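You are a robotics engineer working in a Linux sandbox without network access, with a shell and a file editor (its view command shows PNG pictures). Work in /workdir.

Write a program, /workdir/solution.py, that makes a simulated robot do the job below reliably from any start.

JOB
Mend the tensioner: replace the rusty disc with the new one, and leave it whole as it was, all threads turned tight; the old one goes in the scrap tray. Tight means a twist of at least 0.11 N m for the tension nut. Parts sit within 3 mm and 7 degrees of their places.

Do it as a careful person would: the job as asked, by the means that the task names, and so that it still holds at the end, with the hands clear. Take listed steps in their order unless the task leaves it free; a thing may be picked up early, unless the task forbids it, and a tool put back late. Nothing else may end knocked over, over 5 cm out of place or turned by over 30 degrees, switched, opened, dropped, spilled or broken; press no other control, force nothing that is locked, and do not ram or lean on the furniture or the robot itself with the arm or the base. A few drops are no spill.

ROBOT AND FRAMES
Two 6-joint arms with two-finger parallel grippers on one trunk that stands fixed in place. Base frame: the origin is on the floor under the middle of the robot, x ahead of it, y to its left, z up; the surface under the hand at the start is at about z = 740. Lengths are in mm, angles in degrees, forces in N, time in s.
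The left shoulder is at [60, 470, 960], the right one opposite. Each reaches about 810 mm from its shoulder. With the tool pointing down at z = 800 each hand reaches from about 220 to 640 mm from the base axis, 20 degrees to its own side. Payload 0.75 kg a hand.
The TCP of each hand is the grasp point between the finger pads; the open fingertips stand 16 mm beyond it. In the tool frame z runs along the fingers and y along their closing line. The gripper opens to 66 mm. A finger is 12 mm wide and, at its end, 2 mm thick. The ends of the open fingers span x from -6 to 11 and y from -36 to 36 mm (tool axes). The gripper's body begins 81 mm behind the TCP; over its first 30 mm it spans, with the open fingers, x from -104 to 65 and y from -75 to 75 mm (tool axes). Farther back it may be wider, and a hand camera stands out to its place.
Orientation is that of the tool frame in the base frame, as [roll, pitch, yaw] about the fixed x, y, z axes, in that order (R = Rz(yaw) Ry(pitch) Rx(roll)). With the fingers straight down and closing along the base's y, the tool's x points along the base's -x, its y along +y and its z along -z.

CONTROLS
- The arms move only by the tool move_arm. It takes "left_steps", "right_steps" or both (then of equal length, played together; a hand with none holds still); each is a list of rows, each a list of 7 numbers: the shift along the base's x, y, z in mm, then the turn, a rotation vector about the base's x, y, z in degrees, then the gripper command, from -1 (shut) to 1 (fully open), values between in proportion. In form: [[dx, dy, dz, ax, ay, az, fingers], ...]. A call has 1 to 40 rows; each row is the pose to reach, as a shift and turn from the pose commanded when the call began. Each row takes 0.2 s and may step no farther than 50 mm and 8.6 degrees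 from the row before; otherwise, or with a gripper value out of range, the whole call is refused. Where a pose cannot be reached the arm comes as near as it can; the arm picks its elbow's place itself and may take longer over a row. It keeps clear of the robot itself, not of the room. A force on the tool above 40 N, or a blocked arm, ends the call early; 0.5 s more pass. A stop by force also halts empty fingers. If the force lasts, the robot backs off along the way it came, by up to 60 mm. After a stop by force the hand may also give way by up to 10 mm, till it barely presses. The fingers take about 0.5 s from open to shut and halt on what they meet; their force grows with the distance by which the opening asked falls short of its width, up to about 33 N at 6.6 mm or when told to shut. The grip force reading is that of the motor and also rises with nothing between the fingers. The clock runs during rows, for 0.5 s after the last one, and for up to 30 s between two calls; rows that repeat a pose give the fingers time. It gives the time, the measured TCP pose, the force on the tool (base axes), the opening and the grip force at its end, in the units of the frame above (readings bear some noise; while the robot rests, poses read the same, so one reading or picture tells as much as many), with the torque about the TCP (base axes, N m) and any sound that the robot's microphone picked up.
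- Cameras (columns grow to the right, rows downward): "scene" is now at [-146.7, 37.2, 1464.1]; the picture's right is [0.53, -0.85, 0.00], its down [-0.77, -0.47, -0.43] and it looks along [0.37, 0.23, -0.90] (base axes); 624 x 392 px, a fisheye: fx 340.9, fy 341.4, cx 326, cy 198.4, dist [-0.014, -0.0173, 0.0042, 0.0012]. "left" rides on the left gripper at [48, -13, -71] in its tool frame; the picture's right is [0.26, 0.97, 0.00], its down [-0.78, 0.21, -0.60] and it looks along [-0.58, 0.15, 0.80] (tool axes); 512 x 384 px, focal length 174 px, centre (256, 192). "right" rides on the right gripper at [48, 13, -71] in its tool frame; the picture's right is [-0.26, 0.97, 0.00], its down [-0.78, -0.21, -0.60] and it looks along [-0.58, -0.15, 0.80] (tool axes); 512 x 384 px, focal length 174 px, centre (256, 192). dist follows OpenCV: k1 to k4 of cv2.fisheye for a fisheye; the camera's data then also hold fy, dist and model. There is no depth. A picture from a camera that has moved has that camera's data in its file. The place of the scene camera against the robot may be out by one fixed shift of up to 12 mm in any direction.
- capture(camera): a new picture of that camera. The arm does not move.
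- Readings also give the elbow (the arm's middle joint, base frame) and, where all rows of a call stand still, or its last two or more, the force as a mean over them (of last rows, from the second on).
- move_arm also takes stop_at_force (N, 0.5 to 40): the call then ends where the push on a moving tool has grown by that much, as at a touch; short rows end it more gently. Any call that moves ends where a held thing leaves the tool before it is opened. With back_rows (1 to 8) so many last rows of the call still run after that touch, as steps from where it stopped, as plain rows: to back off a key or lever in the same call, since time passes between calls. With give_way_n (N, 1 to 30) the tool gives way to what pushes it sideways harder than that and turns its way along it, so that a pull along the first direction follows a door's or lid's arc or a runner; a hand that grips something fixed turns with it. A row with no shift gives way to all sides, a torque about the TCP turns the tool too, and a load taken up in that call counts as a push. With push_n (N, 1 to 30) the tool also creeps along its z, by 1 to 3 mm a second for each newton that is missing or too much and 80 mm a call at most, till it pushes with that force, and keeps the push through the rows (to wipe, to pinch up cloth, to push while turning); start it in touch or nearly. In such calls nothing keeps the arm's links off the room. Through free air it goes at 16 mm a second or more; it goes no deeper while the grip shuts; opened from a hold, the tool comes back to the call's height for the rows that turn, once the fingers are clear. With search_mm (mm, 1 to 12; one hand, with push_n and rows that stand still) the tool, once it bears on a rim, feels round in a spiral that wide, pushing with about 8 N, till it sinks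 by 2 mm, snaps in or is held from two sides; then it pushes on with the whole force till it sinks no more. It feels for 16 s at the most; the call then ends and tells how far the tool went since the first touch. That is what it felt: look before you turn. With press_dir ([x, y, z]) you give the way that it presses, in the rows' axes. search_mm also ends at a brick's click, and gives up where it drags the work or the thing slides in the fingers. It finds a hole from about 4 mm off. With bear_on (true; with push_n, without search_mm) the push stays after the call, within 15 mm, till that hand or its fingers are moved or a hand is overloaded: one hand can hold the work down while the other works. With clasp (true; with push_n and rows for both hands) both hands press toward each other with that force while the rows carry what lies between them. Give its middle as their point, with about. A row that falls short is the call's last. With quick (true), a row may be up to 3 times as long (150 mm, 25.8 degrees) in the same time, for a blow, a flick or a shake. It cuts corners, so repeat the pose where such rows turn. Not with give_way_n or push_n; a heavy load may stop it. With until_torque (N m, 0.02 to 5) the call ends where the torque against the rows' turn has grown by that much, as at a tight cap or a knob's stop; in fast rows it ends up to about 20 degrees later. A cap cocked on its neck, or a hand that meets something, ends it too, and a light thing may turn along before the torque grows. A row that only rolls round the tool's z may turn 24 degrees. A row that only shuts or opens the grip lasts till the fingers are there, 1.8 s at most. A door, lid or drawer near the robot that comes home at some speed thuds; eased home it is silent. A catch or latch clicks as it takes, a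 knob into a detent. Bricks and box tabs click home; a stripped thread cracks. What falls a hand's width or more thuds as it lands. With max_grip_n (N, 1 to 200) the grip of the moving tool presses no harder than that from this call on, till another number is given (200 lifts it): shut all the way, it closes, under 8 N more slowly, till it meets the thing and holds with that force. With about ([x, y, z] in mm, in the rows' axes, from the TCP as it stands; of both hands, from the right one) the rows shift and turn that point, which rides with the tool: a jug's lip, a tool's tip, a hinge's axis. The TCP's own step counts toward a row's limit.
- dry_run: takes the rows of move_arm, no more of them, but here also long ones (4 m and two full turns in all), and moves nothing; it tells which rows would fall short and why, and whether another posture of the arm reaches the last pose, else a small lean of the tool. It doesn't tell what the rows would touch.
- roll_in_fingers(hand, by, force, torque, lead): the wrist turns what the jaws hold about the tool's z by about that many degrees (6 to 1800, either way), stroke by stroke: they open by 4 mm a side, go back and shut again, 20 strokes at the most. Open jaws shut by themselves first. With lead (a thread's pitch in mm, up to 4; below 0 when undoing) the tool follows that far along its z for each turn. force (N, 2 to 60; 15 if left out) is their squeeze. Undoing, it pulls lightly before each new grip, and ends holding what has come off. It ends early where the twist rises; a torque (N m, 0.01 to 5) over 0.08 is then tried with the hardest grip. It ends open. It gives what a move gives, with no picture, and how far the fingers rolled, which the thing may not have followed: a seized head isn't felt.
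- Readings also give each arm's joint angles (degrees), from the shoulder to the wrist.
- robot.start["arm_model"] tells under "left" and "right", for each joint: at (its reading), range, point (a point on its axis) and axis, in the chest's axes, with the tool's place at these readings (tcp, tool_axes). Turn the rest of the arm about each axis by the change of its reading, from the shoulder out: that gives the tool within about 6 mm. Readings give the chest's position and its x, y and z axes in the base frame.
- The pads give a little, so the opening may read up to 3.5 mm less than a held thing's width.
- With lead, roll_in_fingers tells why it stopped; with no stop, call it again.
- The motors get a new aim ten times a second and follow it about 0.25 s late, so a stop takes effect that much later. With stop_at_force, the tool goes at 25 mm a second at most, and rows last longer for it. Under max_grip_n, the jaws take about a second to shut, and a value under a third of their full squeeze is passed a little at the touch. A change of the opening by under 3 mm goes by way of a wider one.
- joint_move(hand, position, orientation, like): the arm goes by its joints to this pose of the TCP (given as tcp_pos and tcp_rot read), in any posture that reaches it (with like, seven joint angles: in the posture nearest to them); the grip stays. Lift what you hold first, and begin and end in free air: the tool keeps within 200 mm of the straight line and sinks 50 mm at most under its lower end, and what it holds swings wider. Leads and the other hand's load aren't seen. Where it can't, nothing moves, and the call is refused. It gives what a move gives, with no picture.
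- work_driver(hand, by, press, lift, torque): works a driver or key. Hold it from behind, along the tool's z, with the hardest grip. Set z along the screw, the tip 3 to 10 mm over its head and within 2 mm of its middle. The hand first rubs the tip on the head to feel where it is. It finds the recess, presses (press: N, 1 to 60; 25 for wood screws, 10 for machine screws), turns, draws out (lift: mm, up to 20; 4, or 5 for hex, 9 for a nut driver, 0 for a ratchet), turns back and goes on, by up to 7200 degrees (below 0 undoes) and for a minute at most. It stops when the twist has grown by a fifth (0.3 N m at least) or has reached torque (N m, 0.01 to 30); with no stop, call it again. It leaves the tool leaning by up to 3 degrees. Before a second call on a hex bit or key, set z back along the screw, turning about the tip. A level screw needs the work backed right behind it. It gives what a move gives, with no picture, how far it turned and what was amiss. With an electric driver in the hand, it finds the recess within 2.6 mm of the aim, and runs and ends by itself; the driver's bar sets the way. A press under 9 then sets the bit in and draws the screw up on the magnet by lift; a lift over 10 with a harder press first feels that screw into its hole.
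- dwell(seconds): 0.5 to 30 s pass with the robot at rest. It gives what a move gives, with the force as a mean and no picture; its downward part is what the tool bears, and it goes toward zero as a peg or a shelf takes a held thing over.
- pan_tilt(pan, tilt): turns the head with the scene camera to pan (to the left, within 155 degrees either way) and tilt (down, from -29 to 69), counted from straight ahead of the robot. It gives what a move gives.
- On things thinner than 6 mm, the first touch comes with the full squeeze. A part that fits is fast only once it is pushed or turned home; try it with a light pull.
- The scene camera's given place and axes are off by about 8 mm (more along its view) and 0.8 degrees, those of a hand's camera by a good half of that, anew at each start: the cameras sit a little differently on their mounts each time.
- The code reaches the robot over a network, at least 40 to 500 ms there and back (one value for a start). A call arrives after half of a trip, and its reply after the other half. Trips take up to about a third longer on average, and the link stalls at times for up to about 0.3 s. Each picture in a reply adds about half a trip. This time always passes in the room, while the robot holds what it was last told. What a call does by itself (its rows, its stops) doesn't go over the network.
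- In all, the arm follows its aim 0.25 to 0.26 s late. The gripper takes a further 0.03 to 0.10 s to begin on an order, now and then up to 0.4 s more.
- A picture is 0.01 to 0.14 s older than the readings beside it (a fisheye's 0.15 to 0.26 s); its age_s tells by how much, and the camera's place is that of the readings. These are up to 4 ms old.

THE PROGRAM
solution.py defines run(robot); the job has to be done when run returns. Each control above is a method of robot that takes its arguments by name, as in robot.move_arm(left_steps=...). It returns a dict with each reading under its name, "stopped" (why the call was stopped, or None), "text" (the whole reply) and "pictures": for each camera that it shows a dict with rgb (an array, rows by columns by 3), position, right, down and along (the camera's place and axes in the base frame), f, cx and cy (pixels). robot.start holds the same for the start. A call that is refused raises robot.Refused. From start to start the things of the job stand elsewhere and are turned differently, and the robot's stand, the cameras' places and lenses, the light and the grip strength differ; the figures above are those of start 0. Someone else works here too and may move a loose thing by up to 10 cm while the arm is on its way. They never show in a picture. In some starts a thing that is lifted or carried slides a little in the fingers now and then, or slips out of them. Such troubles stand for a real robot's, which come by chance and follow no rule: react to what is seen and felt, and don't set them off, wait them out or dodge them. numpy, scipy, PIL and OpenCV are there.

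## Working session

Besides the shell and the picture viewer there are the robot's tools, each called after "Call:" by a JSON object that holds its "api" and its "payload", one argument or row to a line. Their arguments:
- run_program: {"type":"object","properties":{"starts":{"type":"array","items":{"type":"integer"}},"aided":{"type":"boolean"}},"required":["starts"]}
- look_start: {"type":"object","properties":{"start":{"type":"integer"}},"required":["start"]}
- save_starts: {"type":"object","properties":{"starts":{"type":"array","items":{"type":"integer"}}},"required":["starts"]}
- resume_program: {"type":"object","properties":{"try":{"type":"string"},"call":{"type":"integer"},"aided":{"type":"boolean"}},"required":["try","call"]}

Start 0 reads:
time: 0.0
left_tcp_pos: [266.0, 115.9, 1069.9]
left_tcp_rot: [179.4, -0.3, 179.9]
left_force: [-0.4, 0.3, -0.6]
left_moment: [-0.02, 0.0, 0.01]
left_finger_gap: 65.8
left_gripper_force: 0.1
left_joint angles: [59.8, 10.5, 0.0, 74.6, 0.0, 95.6, 59.7]
left_elbow: [114.1, 373.9, 1244.6]
right_tcp_pos: [334.2, -116.4, 1014.3]
right_tcp_rot: [-179.5, -0.5, 180.0]
right_force: [0.3, -0.1, 0.3]
right_moment: [-0.04, 0.03, 0.0]
right_finger_gap: 66.1
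right_gripper_force: 0.0
right_joint angles: [52.2, 18.2, 0.0, 74.1, 0.1, 88.4, 52.1]
right_elbow: [155.2, -350.1, 1226.3]
chest position: [0.1, -0.2, 960.0]
chest axes: [[1.0, -0.0002, 0.0], [0.0002, 1.0, 0.0], [0.0, 0.0, 1.0]]
head pan, tilt: [31.7, 64.6]
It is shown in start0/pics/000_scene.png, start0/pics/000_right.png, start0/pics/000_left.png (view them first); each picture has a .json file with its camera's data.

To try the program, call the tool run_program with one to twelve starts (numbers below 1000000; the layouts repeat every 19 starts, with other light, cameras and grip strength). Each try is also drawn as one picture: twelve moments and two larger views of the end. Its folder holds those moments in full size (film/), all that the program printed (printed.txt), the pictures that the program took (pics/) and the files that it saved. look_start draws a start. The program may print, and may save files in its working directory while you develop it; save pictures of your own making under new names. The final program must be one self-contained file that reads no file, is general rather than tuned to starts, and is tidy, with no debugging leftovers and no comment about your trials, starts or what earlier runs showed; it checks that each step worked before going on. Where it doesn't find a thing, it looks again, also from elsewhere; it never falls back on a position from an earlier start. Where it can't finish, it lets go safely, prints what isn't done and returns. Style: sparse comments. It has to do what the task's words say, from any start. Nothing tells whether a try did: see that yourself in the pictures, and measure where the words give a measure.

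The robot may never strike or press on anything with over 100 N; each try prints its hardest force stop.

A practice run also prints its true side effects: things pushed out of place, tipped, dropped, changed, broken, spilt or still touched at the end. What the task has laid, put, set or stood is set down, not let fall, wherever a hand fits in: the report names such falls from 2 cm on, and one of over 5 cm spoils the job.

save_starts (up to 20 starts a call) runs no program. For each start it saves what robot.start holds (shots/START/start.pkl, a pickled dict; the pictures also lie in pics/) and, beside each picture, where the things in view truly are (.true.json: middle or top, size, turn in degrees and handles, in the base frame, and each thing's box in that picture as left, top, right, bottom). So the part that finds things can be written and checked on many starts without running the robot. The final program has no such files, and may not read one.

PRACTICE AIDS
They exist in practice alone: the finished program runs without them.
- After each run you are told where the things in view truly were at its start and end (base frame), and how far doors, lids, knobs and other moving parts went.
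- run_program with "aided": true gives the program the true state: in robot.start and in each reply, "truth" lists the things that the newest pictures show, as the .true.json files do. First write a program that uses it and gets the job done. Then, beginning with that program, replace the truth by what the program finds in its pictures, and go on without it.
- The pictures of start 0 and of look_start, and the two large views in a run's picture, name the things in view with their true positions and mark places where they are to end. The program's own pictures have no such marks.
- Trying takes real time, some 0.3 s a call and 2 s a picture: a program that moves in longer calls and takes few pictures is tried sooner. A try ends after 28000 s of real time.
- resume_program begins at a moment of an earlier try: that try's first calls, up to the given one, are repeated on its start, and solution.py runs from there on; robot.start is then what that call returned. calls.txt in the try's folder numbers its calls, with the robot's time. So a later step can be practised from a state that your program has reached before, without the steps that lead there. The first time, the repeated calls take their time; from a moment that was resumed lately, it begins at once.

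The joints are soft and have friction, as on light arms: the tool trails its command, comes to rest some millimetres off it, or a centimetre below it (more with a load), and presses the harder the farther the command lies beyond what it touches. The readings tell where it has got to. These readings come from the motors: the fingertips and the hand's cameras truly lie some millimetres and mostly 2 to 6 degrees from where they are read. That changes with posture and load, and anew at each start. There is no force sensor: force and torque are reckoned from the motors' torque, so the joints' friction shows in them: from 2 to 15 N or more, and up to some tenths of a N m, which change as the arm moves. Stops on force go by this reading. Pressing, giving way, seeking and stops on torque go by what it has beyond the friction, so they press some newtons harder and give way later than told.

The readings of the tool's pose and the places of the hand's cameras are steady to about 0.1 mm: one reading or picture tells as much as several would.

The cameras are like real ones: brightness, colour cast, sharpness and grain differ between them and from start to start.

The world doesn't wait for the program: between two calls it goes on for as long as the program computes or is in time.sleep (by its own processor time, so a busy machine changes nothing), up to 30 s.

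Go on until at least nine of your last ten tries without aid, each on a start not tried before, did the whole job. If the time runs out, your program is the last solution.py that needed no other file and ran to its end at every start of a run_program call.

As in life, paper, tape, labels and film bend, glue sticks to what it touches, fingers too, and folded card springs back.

```bash
cd /workdir; ls -laR . | head -50; cat start0/pics/*.json; nproc; free -g
```

```text
.:
total 16
drwxr-xr-x  4 agent agent 4096 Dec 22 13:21 .
drwxr-xr-x 22 root  root  4096 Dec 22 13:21 ..
drwxr-xr-x  2 agent agent 4096 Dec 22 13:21 pics
drwxr-xr-x  3 agent agent 4096 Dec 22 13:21 start0

./pics:
total 8
drwxr-xr-x 2 agent agent 4096 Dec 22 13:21 .
drwxr-xr-x 4 agent agent 4096 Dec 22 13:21 ..

./start0:
total 12
drwxr-xr-x 3 agent agent 4096 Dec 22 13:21 .
drwxr-xr-x 4 agent agent 4096 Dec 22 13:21 ..
drwxr-xr-x 2 agent agent 4096 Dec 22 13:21 pics

./start0/pics:
total 856
drwxr-xr-x 2 agent agent   4096 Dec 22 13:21 .
drwxr-xr-x 3 agent agent   4096 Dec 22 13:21 ..
-rw-r--r-- 1 agent agent    195 Jan  1  1970 000_left.json
-rw-r--r-- 1 agent agent 259373 Jan  1  1970 000_left.png
-rw-r--r-- 1 agent agent    199 Jan  1  1970 000_right.json
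-rw-r--r-- 1 agent agent 261491 Jan  1  1970 000_right.png
-rw-r--r-- 1 agent agent    271 Jan  1  1970 000_scene.json
-rw-r--r-- 1 agent agent 331624 Jan  1  1970 000_scene.png
{"position": [218.3, 102.2, 1140.5], "right": [-0.2551, 0.9669, 0.0108], "down": [0.7791, 0.1989, 0.5945], "along": [0.5727, 0.1601, -0.804], "f": 173.6, "cx": 256.0, "cy": 192.0, "age_s": 0.027}{"position": [287.9, -103.7, 1085.4], "right": [0.2551, 0.9668, -0.0109], "down": [0.7806, -0.1993, 0.5925], "along": [0.5706, -0.1597, -0.8056], "f": 173.6, "cx": 256.0, "cy": 192.0, "age_s": 0.042}{"position": [-146.7, 37.2, 1464.1], "right": [0.525, -0.8511, 0.0], "down": [-0.7687, -0.4741, -0.4292], "along": [0.3653, 0.2253, -0.9032], "f": 340.9, "cx": 326.0, "cy": 198.4, "fy": 341.4, "dist": [-0.014, -0.0173, 0.0042, 0.0012], "model": "fisheye", "age_s": 0.216}2
               total        used        free      shared  buff/cache   available
Mem:               3           0           3           0           0           3
Swap:              0           0           0
```

View /workdir/start0/pics/000_scene.png

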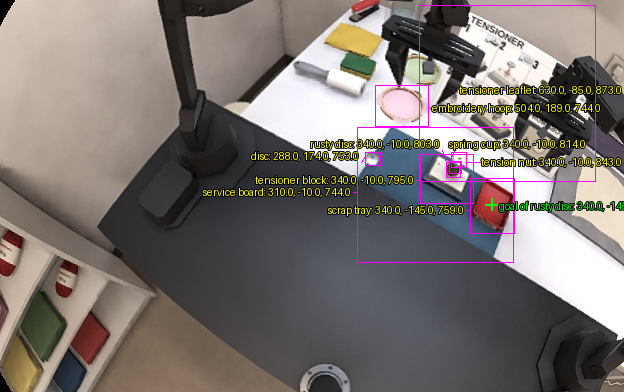

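View /workdir/start0/pics/000_right.png

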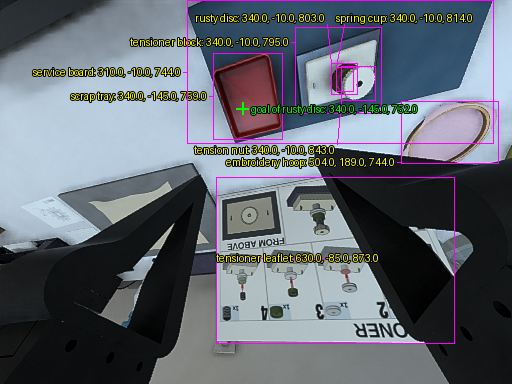

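View /workdir/start0/pics/000_left.png

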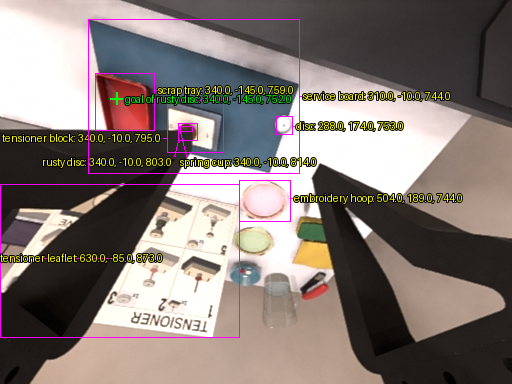

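Call:
{"api": "save_starts", "payload": {
  "starts": [0,1,2,3,4,5,6,7,8,9,10,11,12,13,14,15,16,17,18]
}}

```text
shots/0: start.pkl, pics/000_scene.true.json, pics/000_right.true.json, pics/000_left.true.json
shots/1: start.pkl, pics/000_scene.true.json, pics/000_right.true.json, pics/000_left.true.json
shots/2: start.pkl, pics/000_scene.true.json, pics/000_right.true.json, pics/000_left.true.json
shots/3: start.pkl, pics/000_scene.true.json, pics/000_right.true.json, pics/000_left.true.json
shots/4: start.pkl, pics/000_scene.true.json, pics/000_right.true.json, pics/000_left.true.json
shots/5: start.pkl, pics/000_scene.true.json, pics/000_right.true.json, pics/000_left.true.json
shots/6: start.pkl, pics/000_scene.true.json, pics/000_right.true.json, pics/000_left.true.json
shots/7: start.pkl, pics/000_scene.true.json, pics/000_right.true.json, pics/000_left.true.json
shots/8: start.pkl, pics/000_scene.true.json, pics/000_right.true.json, pics/000_left.true.json
shots/9: start.pkl, pics/000_scene.true.json, pics/000_right.true.json, pics/000_left.true.json
shots/10: start.pkl, pics/000_scene.true.json, pics/000_right.true.json, pics/000_left.true.json
shots/11: start.pkl, pics/000_scene.true.json, pics/000_right.true.json, pics/000_left.true.json
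shots/12: start.pkl, pics/000_scene.true.json, pics/000_right.true.json, pics/000_left.true.json
shots/13: start.pkl, pics/000_scene.true.json, pics/000_right.true.json, pics/000_left.true.json
shots/14: start.pkl, pics/000_scene.true.json, pics/000_right.true.json, pics/000_left.true.json
shots/15: start.pkl, pics/000_scene.true.json, pics/000_right.true.json, pics/000_left.true.json
shots/16: start.pkl, pics/000_scene.true.json, pics/000_right.true.json, pics/000_left.true.json
shots/17: start.pkl, pics/000_scene.true.json, pics/000_right.true.json, pics/000_left.true.json
shots/18: start.pkl, pics/000_scene.true.json, pics/000_right.true.json, pics/000_left.true.json
```

Call:
{"api": "look_start", "payload": {
  "start": 1
}}

```text
time: 0.0
left_tcp_pos: [289.9, 6.9, 1033.8]
left_tcp_rot: [179.1, -0.4, 179.9]
left_force: [-0.5, -0.2, 0.6]
left_moment: [0.01, -0.05, 0.01]
left_finger_gap: 66.0
left_gripper_force: 0.0
left_joint angles: [63.6, 37.2, 0.0, 39.2, 0.1, 104.6, 63.5]
left_elbow: [161.0, 266.6, 1164.0]
right_tcp_pos: [363.7, -412.5, 1053.9]
right_tcp_rot: [-179.8, -0.5, -179.9]
right_force: [0.3, 0.0, 0.9]
right_moment: [0.01, 0.09, 0.02]
right_finger_gap: 66.1
right_gripper_force: 0.1
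right_joint angles: [10.8, -9.1, 0.0, 101.4, -0.1, 88.3, 10.7]
right_elbow: [70.6, -466.2, 1265.3]
chest position: [0.0, -0.1, 960.0]
chest axes: [[1.0, -0.0002, 0.0], [0.0002, 1.0, 0.0], [0.0, 0.0, 1.0]]
head pan, tilt: [-43.3, 48.6]
pictures: runs/002_start1/pics/000_scene.png, runs/002_start1/pics/000_right.png, runs/002_start1/pics/000_left.png
```

```bash
cd /workdir; ls shots/0 shots/0/pics; cat shots/0/pics/000_scene.true.json; echo; python3 -c "
import pickle
d=pickle.load(open('shots/0/start.pkl','rb'))
for k,v in d.items():
    if k=='pictures':
        for c,p in v.items(): print(c,{a:(b if a!='rgb' else b.shape) for a,b in p.items()})
    else: print(k,repr(v))
"; python3 -c "
import cv2,numpy,scipy,sys;print(cv2.__version__,numpy.__version__,scipy.__version__,sys.version)"; pip list 2>/dev/null
```

```text
shots/0:
pics
start.pkl

shots/0/pics:
000_left.json
000_left.png
000_left.true.json
000_right.json
000_right.png
000_right.true.json
000_scene.json
000_scene.png
000_scene.true.json
{"time_s": 0.0, "things": [{"name": "disc", "centre": [288.0, 174.0, 753.0], "size": [34.0, 34.0, 10.0], "yaw": 158.0, "tilt": 0, "foot_top_z": [748.0, 758.0], "box": [365, 152, 380, 165]}, {"name": "spring cup", "centre": [340.0, -10.0, 814.0], "size": [26.0, 26.0, 12.0], "yaw": -90.0, "tilt": 0, "foot_top_z": [808.0, 819.0], "box": [449, 161, 461, 173]}, {"name": "tension nut", "centre": [340.0, -10.0, 843.0], "size": [32.0, 32.0, 16.0], "yaw": -90.0, "tilt": 0, "foot_top_z": [835.0, 851.0], "box": [451, 152, 466, 167]}, {"name": "rusty disc", "centre": [340.0, -10.0, 803.0], "size": [34.0, 34.0, 10.0], "yaw": -90.0, "tilt": 0, "foot_top_z": [798.0, 808.0], "box": [446, 162, 460, 177]}, {"name": "scrap", "top": [340.0, -145.0, 752.0], "size": [84.0, 104.0], "yaw": -90.0},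 {"name": "scrap tray", "centre": [340.0, -145.0, 759.0], "size": [90.0, 110.0, 22.0], "yaw": -90.0, "tilt": 0, "foot_top_z": [748.0, 770.0], "box": [470, 178, 514, 233]}, {"name": "tensioner block", "centre": [340.0, -10.0, 795.0], "size": [110.0, 80.0, 93.0], "yaw": -90.0, "tilt": 0, "foot_top_z": [748.0, 841.0], "box": [420, 154, 473, 203]}, {"name": "service board", "centre": [310.0, -10.0, 744.0], "size": [380.0, 200.0, 8.0], "yaw": -90.0, "tilt": 0, "foot_top_z": [740.0, 748.0], "box": [357, 127, 513, 262]}, {"name": "tensioner leaflet", "centre": [630.0, -85.0, 873.0], "size": [420.0, 193.0, 265.0], "yaw": -90.0, "tilt": 0, "foot_top_z": [740.0, 1005.0], "box": [419, 5, 595, 181]}, {"name": "embroidery hoop", "centre": [504.0, 189.0, 744.0], "size": [140.0, 132.0, 8.0], "yaw": -20.0, "tilt": 0, "foot_top_z": [740.0, 748.0], "box": [375, 85, 428, 126]}]}
stopped None
text 'time: 0.0\nleft_tcp_pos: [266.0, 115.9, 1069.9]\nleft_tcp_rot: [179.4, -0.3, 179.9]\nleft_force: [-0.4, 0.3, -0.6]\nleft_moment: [-0.02, 0.0, 0.01]\nleft_finger_gap: 65.8\nleft_gripper_force: 0.1\nleft_joint angles: [59.8, 10.5, 0.0, 74.6, 0.0, 95.6, 59.7]\nleft_elbow: [114.1, 373.9, 1244.6]\nright_tcp_pos: [334.2, -116.4, 1014.3]\nright_tcp_rot: [-179.5, -0.5, 180.0]\nright_force: [0.3, -0.1, 0.3]\nright_moment: [-0.04, 0.03, 0.0]\nright_finger_gap: 66.1\nright_gripper_force: 0.0\nright_joint angles: [52.2, 18.2, 0.0, 74.1, 0.1, 88.4, 52.1]\nright_elbow: [155.2, -350.1, 1226.3]\nchest position: [0.1, -0.2, 960.0]\nchest axes: [[1.0, -0.0002, 0.0], [0.0002, 1.0, 0.0], [0.0, 0.0, 1.0]]\nhead pan, tilt: [31.7, 64.6]'
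time 0.0
left_tcp_pos [266.0, 115.9, 1069.9]
left_tcp_rot [179.4, -0.3, 179.9]
left_force [-0.4, 0.3, -0.6]
left_moment [-0.02, 0.0, 0.01]
left_finger_gap 65.8
left_gripper_force 0.1
left_joint angles [59.8, 10.5, 0.0, 74.6, 0.0, 95.6, 59.7]
left_elbow [114.1, 373.9, 1244.6]
right_tcp_pos [334.2, -116.4, 1014.3]
right_tcp_rot [-179.5, -0.5, 180.0]
right_force [0.3, -0.1, 0.3]
right_moment [-0.04, 0.03, 0.0]
right_finger_gap 66.1
right_gripper_force 0.0
right_joint angles [52.2, 18.2, 0.0, 74.1, 0.1, 88.4, 52.1]
right_elbow [155.2, -350.1, 1226.3]
chest position [0.1, -0.2, 960.0]
chest axes [[1.0, -0.0002, 0.0], [0.0002, 1.0, 0.0], [0.0, 0.0, 1.0]]
head pan, tilt [31.7, 64.6]
scene {'position': array([-146.7,   37.2, 1464.1]), 'right': array([ 0.525 , -0.8511,  0.    ]), 'down': array([-0.7687, -0.4741, -0.4292]), 'along': array([ 0.3653,  0.2253, -0.9032]), 'f': 340.9, 'cx': 326.0, 'cy': 198.4, 'fy': 341.4, 'dist': array([-0.014 , -0.0173,  0.0042,  0.0012]), 'model': 'fisheye', 'age_s': 0.216, 'rgb': (392, 624, 3)}
right {'position': array([ 287.9, -103.7, 1085.4]), 'right': array([ 0.2551,  0.9668, -0.0109]), 'down': array([ 0.7806, -0.1993,  0.5925]), 'along': array([ 0.5706, -0.1597, -0.8056]), 'f': 173.6, 'cx': 256.0, 'cy': 192.0, 'age_s': 0.042, 'rgb': (384, 512, 3)}
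left {'position': array([ 218.3,  102.2, 1140.5]), 'right': array([-0.2551,  0.9669,  0.0108]), 'down': array([0.7791, 0.1989, 0.5945]), 'along': array([ 0.5727,  0.1601, -0.804 ]), 'f': 173.6, 'cx': 256.0, 'cy': 192.0, 'age_s': 0.027, 'rgb': (384, 512, 3)}
arm_model {'left': {'at': [59.8, 10.49, 0.0, 74.6, 0.04, 95.61, 59.67], 'range': [[-175.0, 175.0], [-104.0, 70.0], [0.0, 0.0], [2.0, 178.0], [-175.0, 175.0], [-105.0, 126.0], [-175.0, 175.0]], 'point': [[60.0, 470.0, -48.0], [60.0, 470.0, 0.0], [60.0, 470.0, 0.0], [116.9, 372.2, 284.1], [217.2, 200.0, 301.3], [267.3, 113.9, 309.8], [266.6, 114.9, 205.1]], 'axis': [[0.0, 0.0, -1.0], [0.8642, 0.5031, 0.0], [0.0, 0.0, 0.0], [0.8642, 0.5031, 0.0], [-0.5012, 0.8611, -0.0856], [0.8643, 0.503, -0.0006], [0.0067, -0.0103, 0.9999]], 'slides': [False, False, False, False, False, False, False], 'tcp': [266.0, 115.9, 110.1], 'tool_axes': [[-1.0, 0.0015, 0.0059], [0.0016, 0.9999, 0.0103], [-0.0059, 0.0103, -0.9999]]}, 'right': {'at': [52.17, 18.21, 0.0, 74.15, 0.1, 88.37, 52.09], 'range': [[-175.0, 175.0], [-104.0, 70.0], [0.0, 0.0], [2.0, 178.0], [-175.0, 175.0], [-105.0, 126.0], [-175.0, 175.0]], 'point': [[60.0, -470.0, -48.1], [60.0, -470.0, 0.0], [60.0, -470.0, 0.0], [152.2, -351.3, 266.4], [274.7, -193.4, 258.1], [336.0, -114.5, 254.0], [335.1, -115.4, 149.2]], 'axis': [[0.0, 0.0, 1.0], [-0.7899, 0.6133, 0.0], [0.0, 0.0, 0.0], [-0.7899, 0.6133, 0.0], [0.6127, 0.7892, -0.0412], [-0.7898, 0.6133, 0.0017], [-0.0092, -0.009, -0.9999]], 'slides': [False, False, False, False, False, False, False], 'tcp': [334.3, -116.3, 54.3], 'tool_axes': [[-1.0, -0.0005, 0.0084], [-0.0006, 1.0, -0.009], [-0.0084, -0.009, -0.9999]]}}
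4.12.0 2.3.5 1.16.1 3.13.15 (main, Aug  5 2026, 12:25:43) [GCC 15.3.0]
```

View /workdir/runs/002_start1/pics/000_scene.png

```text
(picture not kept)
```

```bash
cd /workdir; cat > tab.py <<'E'
import json,glob,pickle,sys
for s in range(19):
    T={}
    for f in glob.glob(f'shots/{s}/pics/*.true.json'):
        for t in json.load(open(f))['things']: T.setdefault(t['name'],t)
    d=pickle.load(open(f'shots/{s}/start.pkl','rb'))
    print('==',s,d['left_tcp_pos'],d['right_tcp_pos'],d['head pan, tilt'],d['chest position'], d['pictures']['scene']['position'])
    for n,t in T.items():
        if n in('scrap',):continue
        print('   ',n,t.get('centre'),t['size'],t['yaw'],t.get('foot_top_z'))
E
python3 tab.py | head -150
```

```text
== 0 [266.0, 115.9, 1069.9] [334.2, -116.4, 1014.3] [31.7, 64.6] [0.1, -0.2, 960.0] [-146.7   37.2 1464.1]
    disc [288.0, 174.0, 753.0] [34.0, 34.0, 10.0] 158.0 [748.0, 758.0]
    spring cup [340.0, -10.0, 814.0] [26.0, 26.0, 12.0] -90.0 [808.0, 819.0]
    tension nut [340.0, -10.0, 843.0] [32.0, 32.0, 16.0] -90.0 [835.0, 851.0]
    rusty disc [340.0, -10.0, 803.0] [34.0, 34.0, 10.0] -90.0 [798.0, 808.0]
    scrap tray [340.0, -145.0, 759.0] [90.0, 110.0, 22.0] -90.0 [748.0, 770.0]
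    tensioner block [340.0, -10.0, 795.0] [110.0, 80.0, 93.0] -90.0 [748.0, 841.0]
    service board [310.0, -10.0, 744.0] [380.0, 200.0, 8.0] -90.0 [740.0, 748.0]
    tensioner leaflet [630.0, -85.0, 873.0] [420.0, 193.0, 265.0] -90.0 [740.0, 1005.0]
    embroidery hoop [504.0, 189.0, 744.0] [140.0, 132.0, 8.0] -20.0 [740.0, 748.0]
== 1 [289.9, 6.9, 1033.8] [363.7, -412.5, 1053.9] [-43.3, 48.6] [0.0, -0.1, 960.0] [-139.3  -63.9 1487.1]
    disc [212.0, -50.0, 753.0] [34.0, 34.0, 10.0] 152.0 [748.0, 758.0]
    spring cup [290.0, -110.0, 814.0] [26.0, 26.0, 12.0] -90.0 [808.0, 819.0]
    tension nut [290.0, -110.0, 843.0] [32.0, 32.0, 16.0] -90.0 [835.0, 851.0]
    rusty disc [290.0, -110.0, 803.0] [34.0, 34.0, 10.0] -90.0 [798.0, 808.0]
    tensioner block [290.0, -110.0, 795.0] [110.0, 80.0, 93.0] -90.0 [748.0, 841.0]
    service board [260.0, -110.0, 744.0] [380.0, 200.0, 8.0] -90.0 [740.0, 748.0]
    embroidery hoop [454.0, 89.0, 744.0] [140.0, 132.0, 8.0] -20.0 [740.0, 748.0]
    scrap tray [290.0, -245.0, 759.0] [90.0, 110.0, 22.0] -90.0 [748.0, 770.0]
    tensioner leaflet [580.0, -185.0, 873.0] [420.0, 193.0, 265.0] -90.0 [740.0, 1005.0]
    lint roller [410.0, 310.0, 766.0] [217.0, 51.0, 51.0] -85.0 [740.0, 791.0]Traceback (most recent call last):
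  File "/workdir/tab.py", line 10, in <module>
    print('   ',n,t.get('centre'),t['size'],t['yaw'],t.get('foot_top_z'))
                                  ~^^^^^^^^
KeyError: 'size'
```

```bash
cd /workdir; cat > tab.py <<'E'
import json,glob,pickle,sys
for s in range(19):
    T={}
    for f in glob.glob(f'shots/{s}/pics/*.true.json'):
        for t in json.load(open(f))['things']: T.setdefault(t['name'],t)
    d=pickle.load(open(f'shots/{s}/start.pkl','rb'))
    print('==',s,d['left_tcp_pos'],d['right_tcp_pos'],d['head pan, tilt'],d['chest position'])
    K=['disc','tension nut','scrap tray','tensioner block','service board','tensioner leaflet']
    print('   ',' | '.join(f"{n} {T[n].get('centre')} {T[n].get('yaw')}" for n in K if n in T).replace('.0',''))
    print('   ',[n for n in T if n not in K], [T[n].get('size') for n in ('tension nut','tensioner block','service board') if n in T])
E
python3 tab.py
python3 - <<'E'
import pickle,numpy as np,cv2
ims=[pickle.load(open(f'/workdir/shots/{s}/start.pkl','rb'))['pictures']['scene']['rgb'] for s in range(19)]
print([i.shape for i in ims])
for k in range(2):
  g=np.vstack([np.hstack(ims[k*9+r*3:k*9+r*3+3]) for r in range(3)])
  cv2.imwrite(f'/workdir/pics/m{k}.png',g[...,::-1])
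E
```

```text
== 0 [266.0, 115.9, 1069.9] [334.2, -116.4, 1014.3] [31.7, 64.6] [0.1, -0.2, 960.0]
    disc [288, 174, 753] 158 | tension nut [340, -10, 843] -90 | scrap tray [340, -145, 759] -90 | tensioner block [340, -10, 795] -90 | service board [310, -10, 744] -90 | tensioner leaflet [630, -85, 873] -90
    ['spring cup', 'rusty disc', 'scrap', 'embroidery hoop'] [[32.0, 32.0, 16.0], [110.0, 80.0, 93.0], [380.0, 200.0, 8.0]]
== 1 [289.9, 6.9, 1033.8] [363.7, -412.5, 1053.9] [-43.3, 48.6] [0.0, -0.1, 960.0]
    disc [212, -50, 753] 152 | tension nut [290, -110, 843] -90 | scrap tray [290, -245, 759] -90 | tensioner block [290, -110, 795] -90 | service board [260, -110, 744] -90 | tensioner leaflet [580, -185, 873] -90
    ['spring cup', 'rusty disc', 'scrap', 'embroidery hoop', 'lint roller', 'linen square', 'wool pressing mat', 'sponge'] [[32.0, 32.0, 16.0], [110.0, 80.0, 93.0], [380.0, 200.0, 8.0]]
== 2 [276.4, 87.2, 1066.1] [340.8, -242.2, 1099.2] [-24.7, 32.5] [0.0, -0.0, 959.9]
    disc [419, 26, 750] -169 | tension nut [340, -60, 843] -90 | scrap tray [340, -195, 759] -90 | tensioner block [340, -60, 795] -90 | service board [310, -60, 744] -90 | tensioner leaflet [630, -135, 873] -90
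    ['spring cup', 'rusty disc', 'scrap', 'embroidery hoop', 'lint roller'] [[32.0, 32.0, 16.0], [110.0, 80.0, 93.0], [380.0, 200.0, 8.0]]
== 3 [378.1, 177.9, 1006.2] [310.3, -169.8, 1086.2] [-33.7, 47.4] [-0.1, -0.1, 960.0]
    disc [345, 151, 753] 102 | tension nut [390, -10, 843] -90 | scrap tray [390, -145, 759] -90 | tensioner block [390, -10, 795] -90 | service board [360, -10, 744] -90 | tensioner leaflet [680, -85, 873] -90
    ['spring cup', 'tension spring', 'rusty disc', 'scrap', 'embroidery hoop', 'lint roller', 'sponge'] [[32.0, 32.0, 16.0], [110.0, 80.0, 93.0], [380.0, 200.0, 8.0]]
== 4 [317.0, 158.2, 1065.2] [267.9, -110.4, 1063.8] [-6.6, 47.2] [0.0, 0.2, 960.0]
    disc [424, 198, 753] -46 | tension nut [440, 40, 843] -90 | scrap tray [440, -95, 759] -90 | tensioner block [440, 40, 795] -90 | service board [410, 40, 744] -90
    ['scrap', 'embroidery hoop'] [[32.0, 32.0, 16.0], [110.0, 80.0, 93.0], [380.0, 200.0, 8.0]]
== 5 [312.4, 167.4, 1090.1] [338.6, -101.7, 980.0] [-1.7, 32.7] [-0.0, 0.1, 960.0]
    disc [406, 158, 753] -179 | tension nut [490, 90, 843] -90 | scrap tray [490, -45, 759] -90 | tensioner block [490, 90, 795] -90 | service board [460, 90, 744] -90
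    ['spring cup', 'rusty disc', 'scrap'] [[32.0, 32.0, 16.0], [110.0, 80.0, 93.0], [380.0, 200.0, 8.0]]
== 6 [410.6, 283.1, 1007.0] [275.5, -90.1, 1058.5] [-11.9, 59.5] [0.1, -0.0, 959.9]
    disc [396, 165, 753] -171 | tension nut [490, 90, 843] -90 | scrap tray [490, -45, 759] -90 | tensioner block [490, 90, 795] -90 | service board [460, 90, 744] -90
    ['spring cup', 'tension spring', 'rusty disc', 'scrap', 'embroidery hoop', 'lint roller', 'sponge'] [[32.0, 32.0, 16.0], [110.0, 80.0, 93.0], [380.0, 200.0, 8.0]]
== 7 [334.5, 115.7, 1019.1] [369.0, -197.3, 1041.6] [24.4, 62.4] [0.0, 0.0, 959.9]
    disc [470, 47, 750] -163 | tension nut [390, -10, 843] -90 | scrap tray [390, -145, 759] -90 | tensioner block [390, -10, 795] -90 | service board [360, -10, 744] -90 | tensioner leaflet [680, -85, 873] -90
    ['spring cup', 'tension spring', 'rusty disc', 'scrap', 'embroidery hoop', 'lint roller', 'sponge'] [[32.0, 32.0, 16.0], [110.0, 80.0, 93.0], [380.0, 200.0, 8.0]]
== 8 [336.1, 111.3, 980.2] [303.9, -181.8, 1096.6] [2.5, 58.0] [0.2, 0.1, 960.1]
    disc [407, 135, 751] 40 | tension nut [340, -60, 843] -90 | scrap tray [340, -195, 759] -90 | tensioner block [340, -60, 795] -90 | service board [310, -60, 744] -90 | tensioner leaflet [630, -135, 873] -90
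    ['spring cup', 'tension spring', 'rusty disc', 'scrap', 'embroidery hoop', 'lint roller', 'sponge'] [[32.0, 32.0, 16.0], [110.0, 80.0, 93.0], [380.0, 200.0, 8.0]]
== 9 [337.3, 106.8, 980.0] [323.7, -143.7, 1044.7] [-30.8, 62.2] [-0.0, -0.1, 960.0]
    disc [345, 97, 753] 2 | tension nut [440, -10, 843] -90 | scrap tray [440, -145, 759] -90 | tensioner block [440, -10, 795] -90 | service board [410, -10, 744] -90
    ['spring cup', 'rusty disc', 'scrap', 'embroidery hoop', 'lint roller'] [[32.0, 32.0, 16.0], [110.0, 80.0, 93.0], [380.0, 200.0, 8.0]]
== 10 [336.8, 109.6, 1001.3] [327.4, -136.0, 1045.0] [-34.0, 68.8] [-0.1, 0.1, 960.1]
    disc [260, 109, 753] 82 | tension nut [340, -10, 843] -90 | scrap tray [340, -145, 759] -90 | tensioner block [340, -10, 795] -90 | service board [310, -10, 744] -90 | tensioner leaflet [630, -85, 873] -90
    ['spring cup', 'rusty disc', 'scrap', 'embroidery hoop', 'lint roller', 'sponge'] [[32.0, 32.0, 16.0], [110.0, 80.0, 93.0], [380.0, 200.0, 8.0]]
== 11 [349.7, 229.4, 1036.0] [284.6, -54.2, 1052.8] [3.1, 51.3] [-0.1, -0.2, 960.1]
    disc [410, 77, 753] 30 | tension nut [490, 90, 843] -90 | scrap tray [494, 274, 759] -173 | tensioner block [490, 90, 795] -90 | service board [460, 90, 744] -90
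    ['scrap', 'embroidery hoop', 'lint roller'] [[32.0, 32.0, 16.0], [110.0, 80.0, 93.0], [380.0, 200.0, 8.0]]
== 12 [332.7, 121.3, 980.5] [270.5, -105.1, 1062.7] [-24.6, 68.8] [-0.0, 0.1, 960.3]
    disc [304, 107, 753] 150 | tension nut [390, -10, 843] -90 | scrap tray [390, -145, 759] -90 | tensioner block [390, -10, 795] -90 | service board [360, -10, 744] -90 | tensioner leaflet [680, -85, 873] -90
    ['spring cup', 'tension spring', 'rusty disc', 'scrap', 'embroidery hoop', 'lint roller', 'sponge'] [[32.0, 32.0, 16.0], [110.0, 80.0, 93.0], [380.0, 200.0, 8.0]]
== 13 [333.5, 119.6, 980.0] [262.3, -124.2, 1097.2] [19.1, 67.9] [-0.1, 0.0, 959.9]
    disc [361, -54, 753] -164 | tension nut [440, -60, 843] -90 | scrap tray [463, 100, 759] 127 | tensioner block [440, -60, 795] -90 | service board [410, -60, 744] -90
    ['spring cup', 'rusty disc', 'scrap', 'embroidery hoop', 'lint roller', 'sponge'] [[32.0, 32.0, 16.0], [110.0, 80.0, 93.0], [380.0, 200.0, 8.0]]
== 14 [376.0, 183.7, 980.9] [315.5, -162.0, 1065.1] [-28.7, 50.6] [0.0, 0.1, 960.1]
    disc [439, 95, 753] -29 | tension nut [390, -10, 843] -90 | scrap tray [390, -145, 759] -90 | tensioner block [390, -10, 795] -90 | service board [360, -10, 744] -90 | tensioner leaflet [680, -85, 873] -90
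    ['spring cup', 'tension spring', 'rusty disc', 'scrap', 'embroidery hoop', 'lint roller', 'sponge'] [[32.0, 32.0, 16.0], [110.0, 80.0, 93.0], [380.0, 200.0, 8.0]]
== 15 [304.8, 181.1, 1070.2] [280.5, -73.1, 1060.0] [-23.0, 48.1] [-0.1, 0.1, 960.1]
    disc [413, 147, 752] -38 | tension nut [340, 40, 843] -90 | scrap tray [340, -95, 759] -90 | tensioner block [340, 40, 795] -90 | service board [310, 40, 744] -90 | tensioner leaflet [630, -35, 873] -90
    ['spring cup', 'rusty disc', 'scrap', 'embroidery hoop', 'lint roller', 'sponge'] [[32.0, 32.0, 16.0], [110.0, 80.0, 93.0], [380.0, 200.0, 8.0]]
== 16 [267.0, 114.5, 1065.7] [338.9, -102.2, 1015.9] [10.2, 68.8] [-0.0, -0.1, 960.1]
    disc [426, 169, 753] -64 | tension nut [390, 40, 843] -90 | scrap tray [390, -95, 759] -90 | tensioner block [390, 40, 795] -90 | service board [360, 40, 744] -90 | tensioner leaflet [680, -35, 873] -90
    ['spring cup', 'tension spring', 'rusty disc', 'scrap'] [[32.0, 32.0, 16.0], [110.0, 80.0, 93.0], [380.0, 200.0, 8.0]]
== 17 [284.3, 58.0, 1061.4] [315.3, -161.5, 1087.8] [-5.9, 59.6] [-0.1, 0.1, 960.0]
    disc [484, 123, 753] 60 | tension nut [490, -60, 843] -90 | scrap tray [490, -195, 759] -90 | tensioner block [490, -60, 795] -90 | service board [460, -60, 744] -90
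    ['spring cup', 'rusty disc', 'scrap'] [[32.0, 32.0, 16.0], [110.0, 80.0, 93.0], [380.0, 200.0, 8.0]]
== 18 [366.9, 315.8, 1021.7] [344.5, -81.4, 980.1] [-7.9, 62.2] [-0.2, -0.1, 960.0]
    disc [320, 272, 753] -90 | tension nut [390, 90, 843] -90 | scrap tray [390, -45, 759] -90 | tensioner block [390, 90, 795] -90 | service board [360, 90, 744] -90 | tensioner leaflet [680, 15, 873] -90
    ['spring cup', 'tension spring', 'rusty disc', 'scrap', 'lint roller', 'embroidery hoop', 'sponge'] [[32.0, 32.0, 16.0], [110.0, 80.0, 93.0], [380.0, 200.0, 8.0]]
[(392, 624, 3), (392, 624, 3), (392, 624, 3), (392, 624, 3), (392, 624, 3), (392, 624, 3), (392, 624, 3), (392, 624, 3), (392, 624, 3), (392, 624, 3), (392, 624, 3), (392, 624, 3), (392, 624, 3), (392, 624, 3), (392, 624, 3), (392, 624, 3), (392, 624, 3), (392, 624, 3), (392, 624, 3)]
```

View /workdir/pics/m0.png

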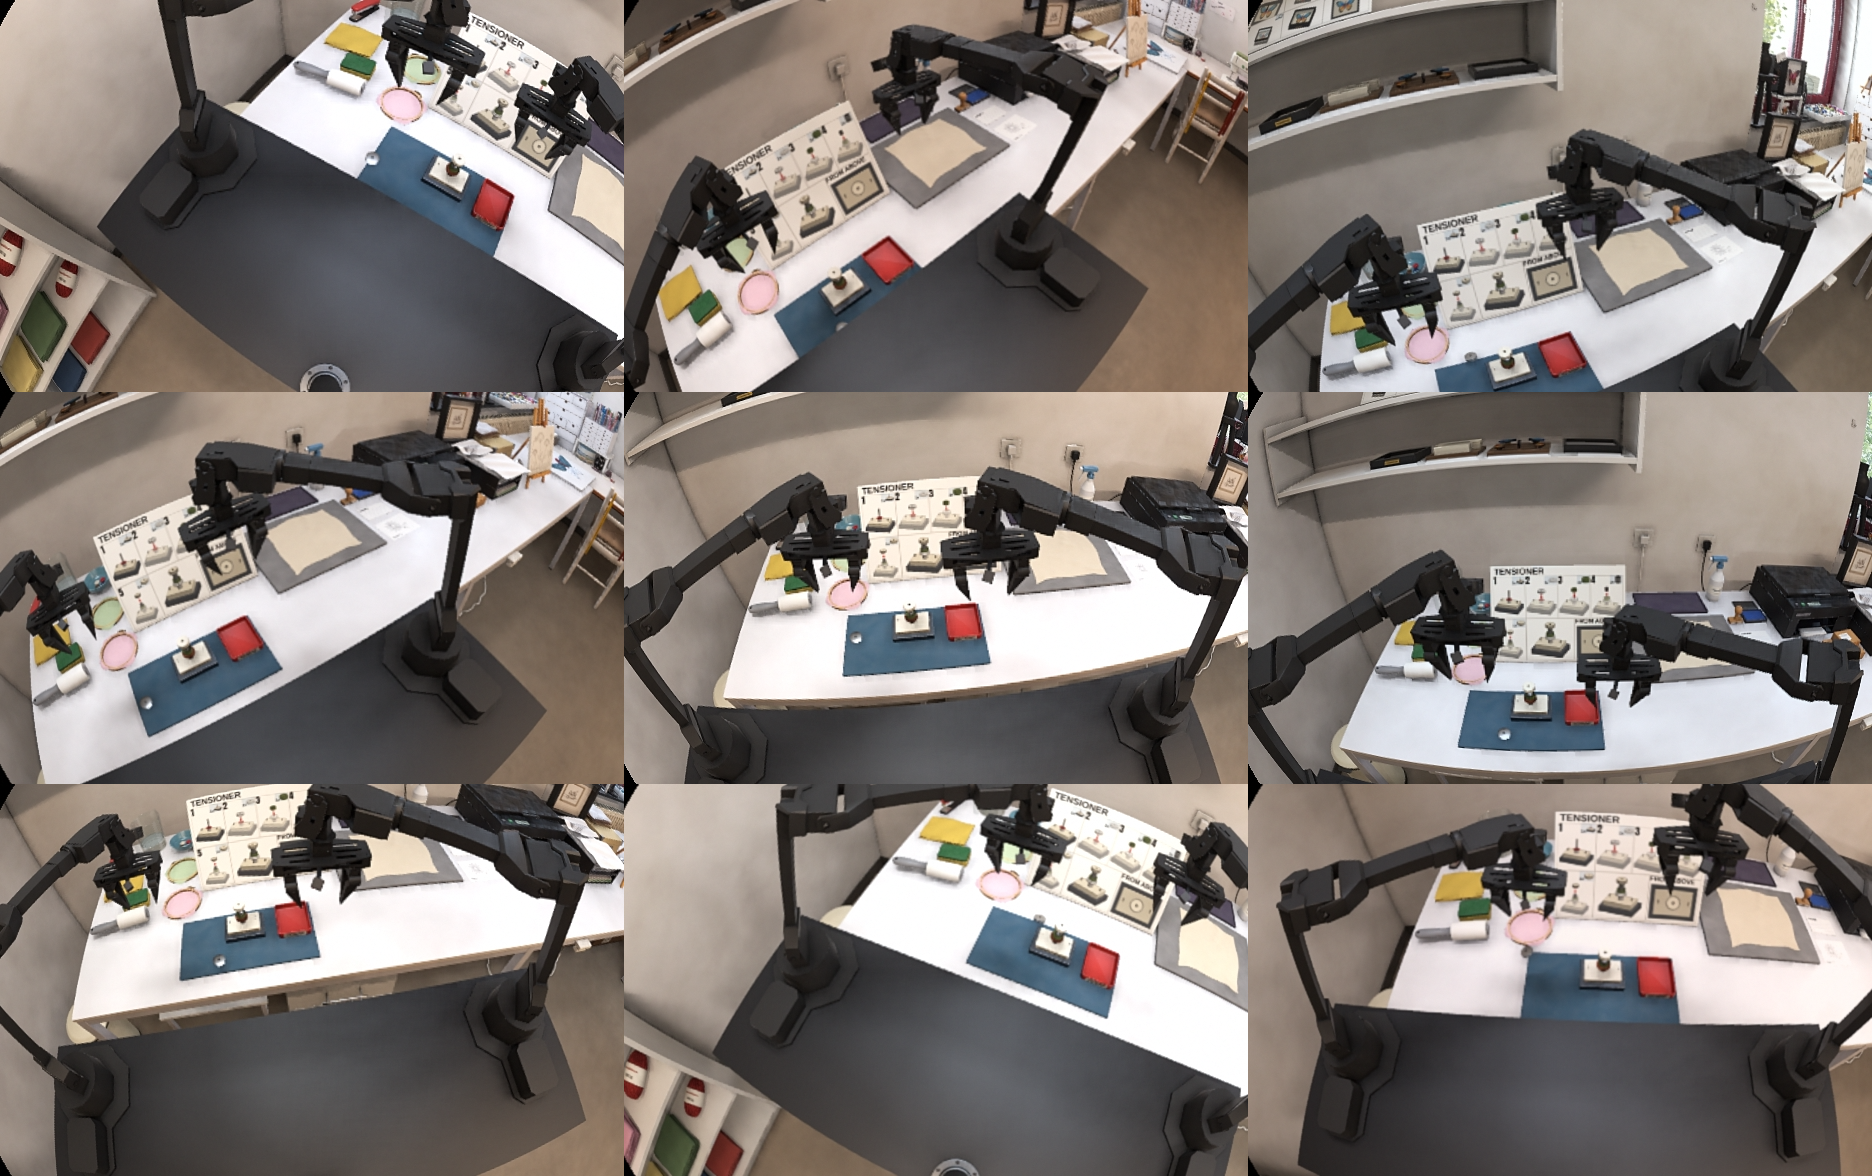

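```bash
cd /workdir; python3 - <<'E'
import json,glob
for s in range(19):
    T={}
    for f in glob.glob(f'shots/{s}/pics/*.true.json'):
        for t in json.load(open(f))['things']: T.setdefault(t['name'],t)
    print(s,T['disc'], T.get('tension spring') if s==3 else '')
    if s in(11,13): print(T['scrap tray'],T['scrap'])
    if s==1: print([t for t in T.values() if 'size' not in t])
    if s==8: print(T)
E
python3 - <<'E'
import pickle,numpy as np,cv2
for s,c in ((0,'right'),(5,'left'),(9,'right'),(14,'left')):
  im=pickle.load(open(f'/workdir/shots/{s}/start.pkl','rb'))['pictures'][c]['rgb']
  cv2.imwrite(f'/workdir/pics/h{s}.png',cv2.resize(im[::-1,::-1,::-1],None,fx=2.5,fy=2.5,interpolation=cv2.INTER_CUBIC))
E
```

```text
0 {'name': 'disc', 'centre': [288.0, 174.0, 753.0], 'size': [34.0, 34.0, 10.0], 'yaw': 158.0, 'tilt': 0, 'foot_top_z': [748.0, 758.0], 'box': [365, 152, 380, 165]} 
1 {'name': 'disc', 'centre': [212.0, -50.0, 753.0], 'size': [34.0, 34.0, 10.0], 'yaw': 152.0, 'tilt': 0, 'foot_top_z': [748.0, 758.0], 'box': [211, 322, 225, 333]} 
[{'name': 'linen square', 'centre': [543.0, -623.0, 753.0], 'corners': [[660.0, -748.0, 753.0], [654.0, -492.0, 759.0], [409.0, -490.0, 753.0], [417.0, -747.0, 759.0]], 'top_z': 759.0, 'own_corners': [[409.0, -490.0, 753.0], [417.0, -747.0, 759.0], [660.0, -748.0, 753.0], [654.0, -492.0, 759.0]], 'lies_open': 1.0, 'box': [261, 119, 362, 188]}, {'name': 'sponge', 'centre': [500.0, 260.0, 756.0], 'corners': [[536.0, 220.0, 743.0], [523.0, 308.0, 743.0], [464.0, 300.0, 757.0], [477.0, 211.0, 769.0]], 'top_z': 772.0, 'box': [60, 285, 103, 334]}]
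2 {'name': 'disc', 'centre': [419.0, 26.0, 750.0], 'size': [34.0, 34.0, 10.0], 'yaw': -169.0, 'tilt': 20, 'foot_top_z': [739.0, 761.0], 'box': [216, 352, 230, 363]} 
3 {'name': 'disc', 'centre': [345.0, 151.0, 753.0], 'size': [34.0, 34.0, 10.0], 'yaw': 102.0, 'tilt': 0, 'foot_top_z': [748.0, 758.0], 'box': [138, 303, 154, 319]} {'name': 'tension spring', 'centre': [390.0, -10.0, 826.0], 'size': [17.0, 17.0, 18.0], 'yaw': -90.0, 'tilt': 0, 'foot_top_z': [817.0, 835.0]}
4 {'name': 'disc', 'centre': [424.0, 198.0, 753.0], 'size': [34.0, 34.0, 10.0], 'yaw': -46.0, 'tilt': 0, 'foot_top_z': [748.0, 758.0], 'box': [226, 240, 239, 252]} 
5 {'name': 'disc', 'centre': [406.0, 158.0, 753.0], 'size': [34.0, 34.0, 10.0], 'yaw': -179.0, 'tilt': 0, 'foot_top_z': [748.0, 758.0], 'box': [250, 335, 263, 348]} 
6 {'name': 'disc', 'centre': [396.0, 165.0, 753.0], 'size': [34.0, 34.0, 10.0], 'yaw': -171.0, 'tilt': 0, 'foot_top_z': [748.0, 758.0], 'box': [213, 170, 226, 182]} 
7 {'name': 'disc', 'centre': [470.0, 47.0, 750.0], 'size': [34.0, 34.0, 10.0], 'yaw': -163.0, 'tilt': 19, 'foot_top_z': [738.0, 761.0], 'box': [410, 131, 423, 140]} 
8 {'name': 'disc', 'centre': [407.0, 135.0, 751.0], 'size': [34.0, 34.0, 10.0], 'yaw': 40.0, 'tilt': 24, 'foot_top_z': [737.0, 765.0], 'box': [273, 162, 285, 174]} 
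{'disc': {'name': 'disc', 'centre': [407.0, 135.0, 751.0], 'size': [34.0, 34.0, 10.0], 'yaw': 40.0, 'tilt': 24, 'foot_top_z': [737.0, 765.0], 'box': [273, 162, 285, 174]}, 'spring cup': {'name': 'spring cup', 'centre': [340.0, -60.0, 814.0], 'size': [26.0, 26.0, 12.0], 'yaw': -90.0, 'tilt': 0, 'foot_top_z': [808.0, 819.0]}, 'tension spring': {'name': 'tension spring', 'centre': [340.0, -60.0, 826.0], 'size': [17.0, 17.0, 18.0], 'yaw': -90.0, 'tilt': 0, 'foot_top_z': [817.0, 835.0]}, 'tension nut': {'name': 'tension nut', 'centre': [340.0, -60.0, 843.0], 'size': [32.0, 32.0, 16.0], 'yaw': -90.0, 'tilt': 0, 'foot_top_z': [835.0, 851.0], 'box': [350, 164, 364, 177]}, 'rusty disc': {'name': 'rusty disc', 'centre': [340.0, -60.0, 803.0], 'size': [34.0, 34.0, 10.0], 'yaw': -90.0, 'tilt': 0, 'foot_top_z': [798.0, 808.0]}, 'scrap': {'name': 'scrap', 'top': [340.0, -195.0, 752.0], 'size': [84.0, 104.0], 'yaw': -90.0}, 'tensioner block': {'name': 'tensioner block', 'centre': [340.0, -60.0, 795.0], 'size': [110.0, 80.0, 93.0], 'yaw': -90.0, 'tilt': 0, 'foot_top_z': [748.0, 841.0], 'box': [332, 176, 377, 208]}, 'service board': {'name': 'service board', 'centre': [310.0, -60.0, 744.0], 'size': [380.0, 200.0, 8.0], 'yaw': -90.0, 'tilt': 0, 'foot_top_z': [740.0, 748.0], 'box': [272, 168, 433, 241]}, 'embroidery hoop': {'name': 'embroidery hoop', 'centre': [504.0, 139.0, 744.0], 'size': [140.0, 132.0, 8.0], 'yaw': -20.0, 'tilt': 0, 'foot_top_z': [740.0, 748.0], 'box': [257, 123, 307, 162]}, 'lint roller': {'name': 'lint roller', 'centre': [460.0, 360.0, 766.0], 'size': [217.0, 51.0, 51.0], 'yaw': -85.0, 'tilt': 0, 'foot_top_z': [740.0, 791.0], 'handles': [[455.0, 416.0, 766.0]], 'box': [167, 136, 242, 158]}, 'scrap tray': {'name': 'scrap tray', 'centre': [340.0, -195.0, 759.0], 'size':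 [90.0, 110.0, 22.0], 'yaw': -90.0, 'tilt': 0, 'foot_top_z': [748.0, 770.0], 'box': [389, 173, 428, 215]}, 'sponge': {'name': 'sponge', 'centre': [550.0, 310.0, 756.0], 'corners': [[586.0, 270.0, 743.0], [573.0, 358.0, 743.0], [514.0, 350.0, 757.0], [527.0, 261.0, 769.0]], 'top_z': 772.0, 'box': [209, 114, 244, 138]}, 'tensioner leaflet': {'name': 'tensioner leaflet', 'centre': [630.0, -135.0, 873.0], 'size': [420.0, 193.0, 265.0], 'yaw': -90.0, 'tilt': 0, 'foot_top_z': [740.0, 1005.0], 'box': [306, 28, 460, 144]}}
9 {'name': 'disc', 'centre': [345.0, 97.0, 753.0], 'size': [34.0, 34.0, 10.0], 'yaw': 2.0, 'tilt': 0, 'foot_top_z': [748.0, 758.0], 'box': [171, 200, 185, 214]} 
10 {'name': 'disc', 'centre': [260.0, 109.0, 753.0], 'size': [34.0, 34.0, 10.0], 'yaw': 82.0, 'tilt': 0, 'foot_top_z': [748.0, 758.0], 'box': [164, 197, 177, 211]} 
11 {'name': 'disc', 'centre': [410.0, 77.0, 753.0], 'size': [34.0, 34.0, 10.0], 'yaw': 30.0, 'tilt': 0, 'foot_top_z': [748.0, 758.0], 'box': [302, 215, 315, 227]} 
{'name': 'scrap tray', 'centre': [494.0, 274.0, 759.0], 'size': [90.0, 110.0, 22.0], 'yaw': -173.0, 'tilt': 0, 'foot_top_z': [748.0, 770.0], 'box': [221, 179, 261, 209]} {'name': 'scrap', 'top': [494.0, 274.0, 752.0], 'size': [84.0, 104.0], 'yaw': -173.0}
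12 {'name': 'disc', 'centre': [304.0, 107.0, 753.0], 'size': [34.0, 34.0, 10.0], 'yaw': 150.0, 'tilt': 0, 'foot_top_z': [748.0, 758.0], 'box': [195, 156, 208, 171]} 
13 {'name': 'disc', 'centre': [361.0, -54.0, 753.0], 'size': [34.0, 34.0, 10.0], 'yaw': -164.0, 'tilt': 0, 'foot_top_z': [748.0, 758.0], 'box': [413, 131, 426, 144]} 
{'name': 'scrap tray', 'centre': [463.0, 100.0, 759.0], 'size': [90.0, 110.0, 22.0], 'yaw': 127.0, 'tilt': 0, 'foot_top_z': [748.0, 770.0], 'box': [349, 70, 395, 110]} {'name': 'scrap', 'top': [463.0, 100.0, 752.0], 'size': [84.0, 104.0], 'yaw': 127.0}
14 {'name': 'disc', 'centre': [439.0, 95.0, 753.0], 'size': [34.0, 34.0, 10.0], 'yaw': -29.0, 'tilt': 0, 'foot_top_z': [748.0, 758.0], 'box': [169, 242, 182, 255]} 
15 {'name': 'disc', 'centre': [413.0, 147.0, 752.0], 'size': [34.0, 34.0, 10.0], 'yaw': -38.0, 'tilt': 31, 'foot_top_z': [736.0, 769.0], 'box': [171, 260, 184, 270]} 
16 {'name': 'disc', 'centre': [426.0, 169.0, 753.0], 'size': [34.0, 34.0, 10.0], 'yaw': -64.0, 'tilt': 0, 'foot_top_z': [748.0, 758.0], 'box': [297, 83, 310, 94]} 
17 {'name': 'disc', 'centre': [484.0, 123.0, 753.0], 'size': [34.0, 34.0, 10.0], 'yaw': 60.0, 'tilt': 0, 'foot_top_z': [748.0, 758.0], 'box': [245, 137, 258, 149]} 
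18 {'name': 'disc', 'centre': [320.0, 272.0, 753.0], 'size': [34.0, 34.0, 10.0], 'yaw': -90.0, 'tilt': 0, 'foot_top_z': [748.0, 758.0], 'box': [178, 178, 191, 193]} 
```

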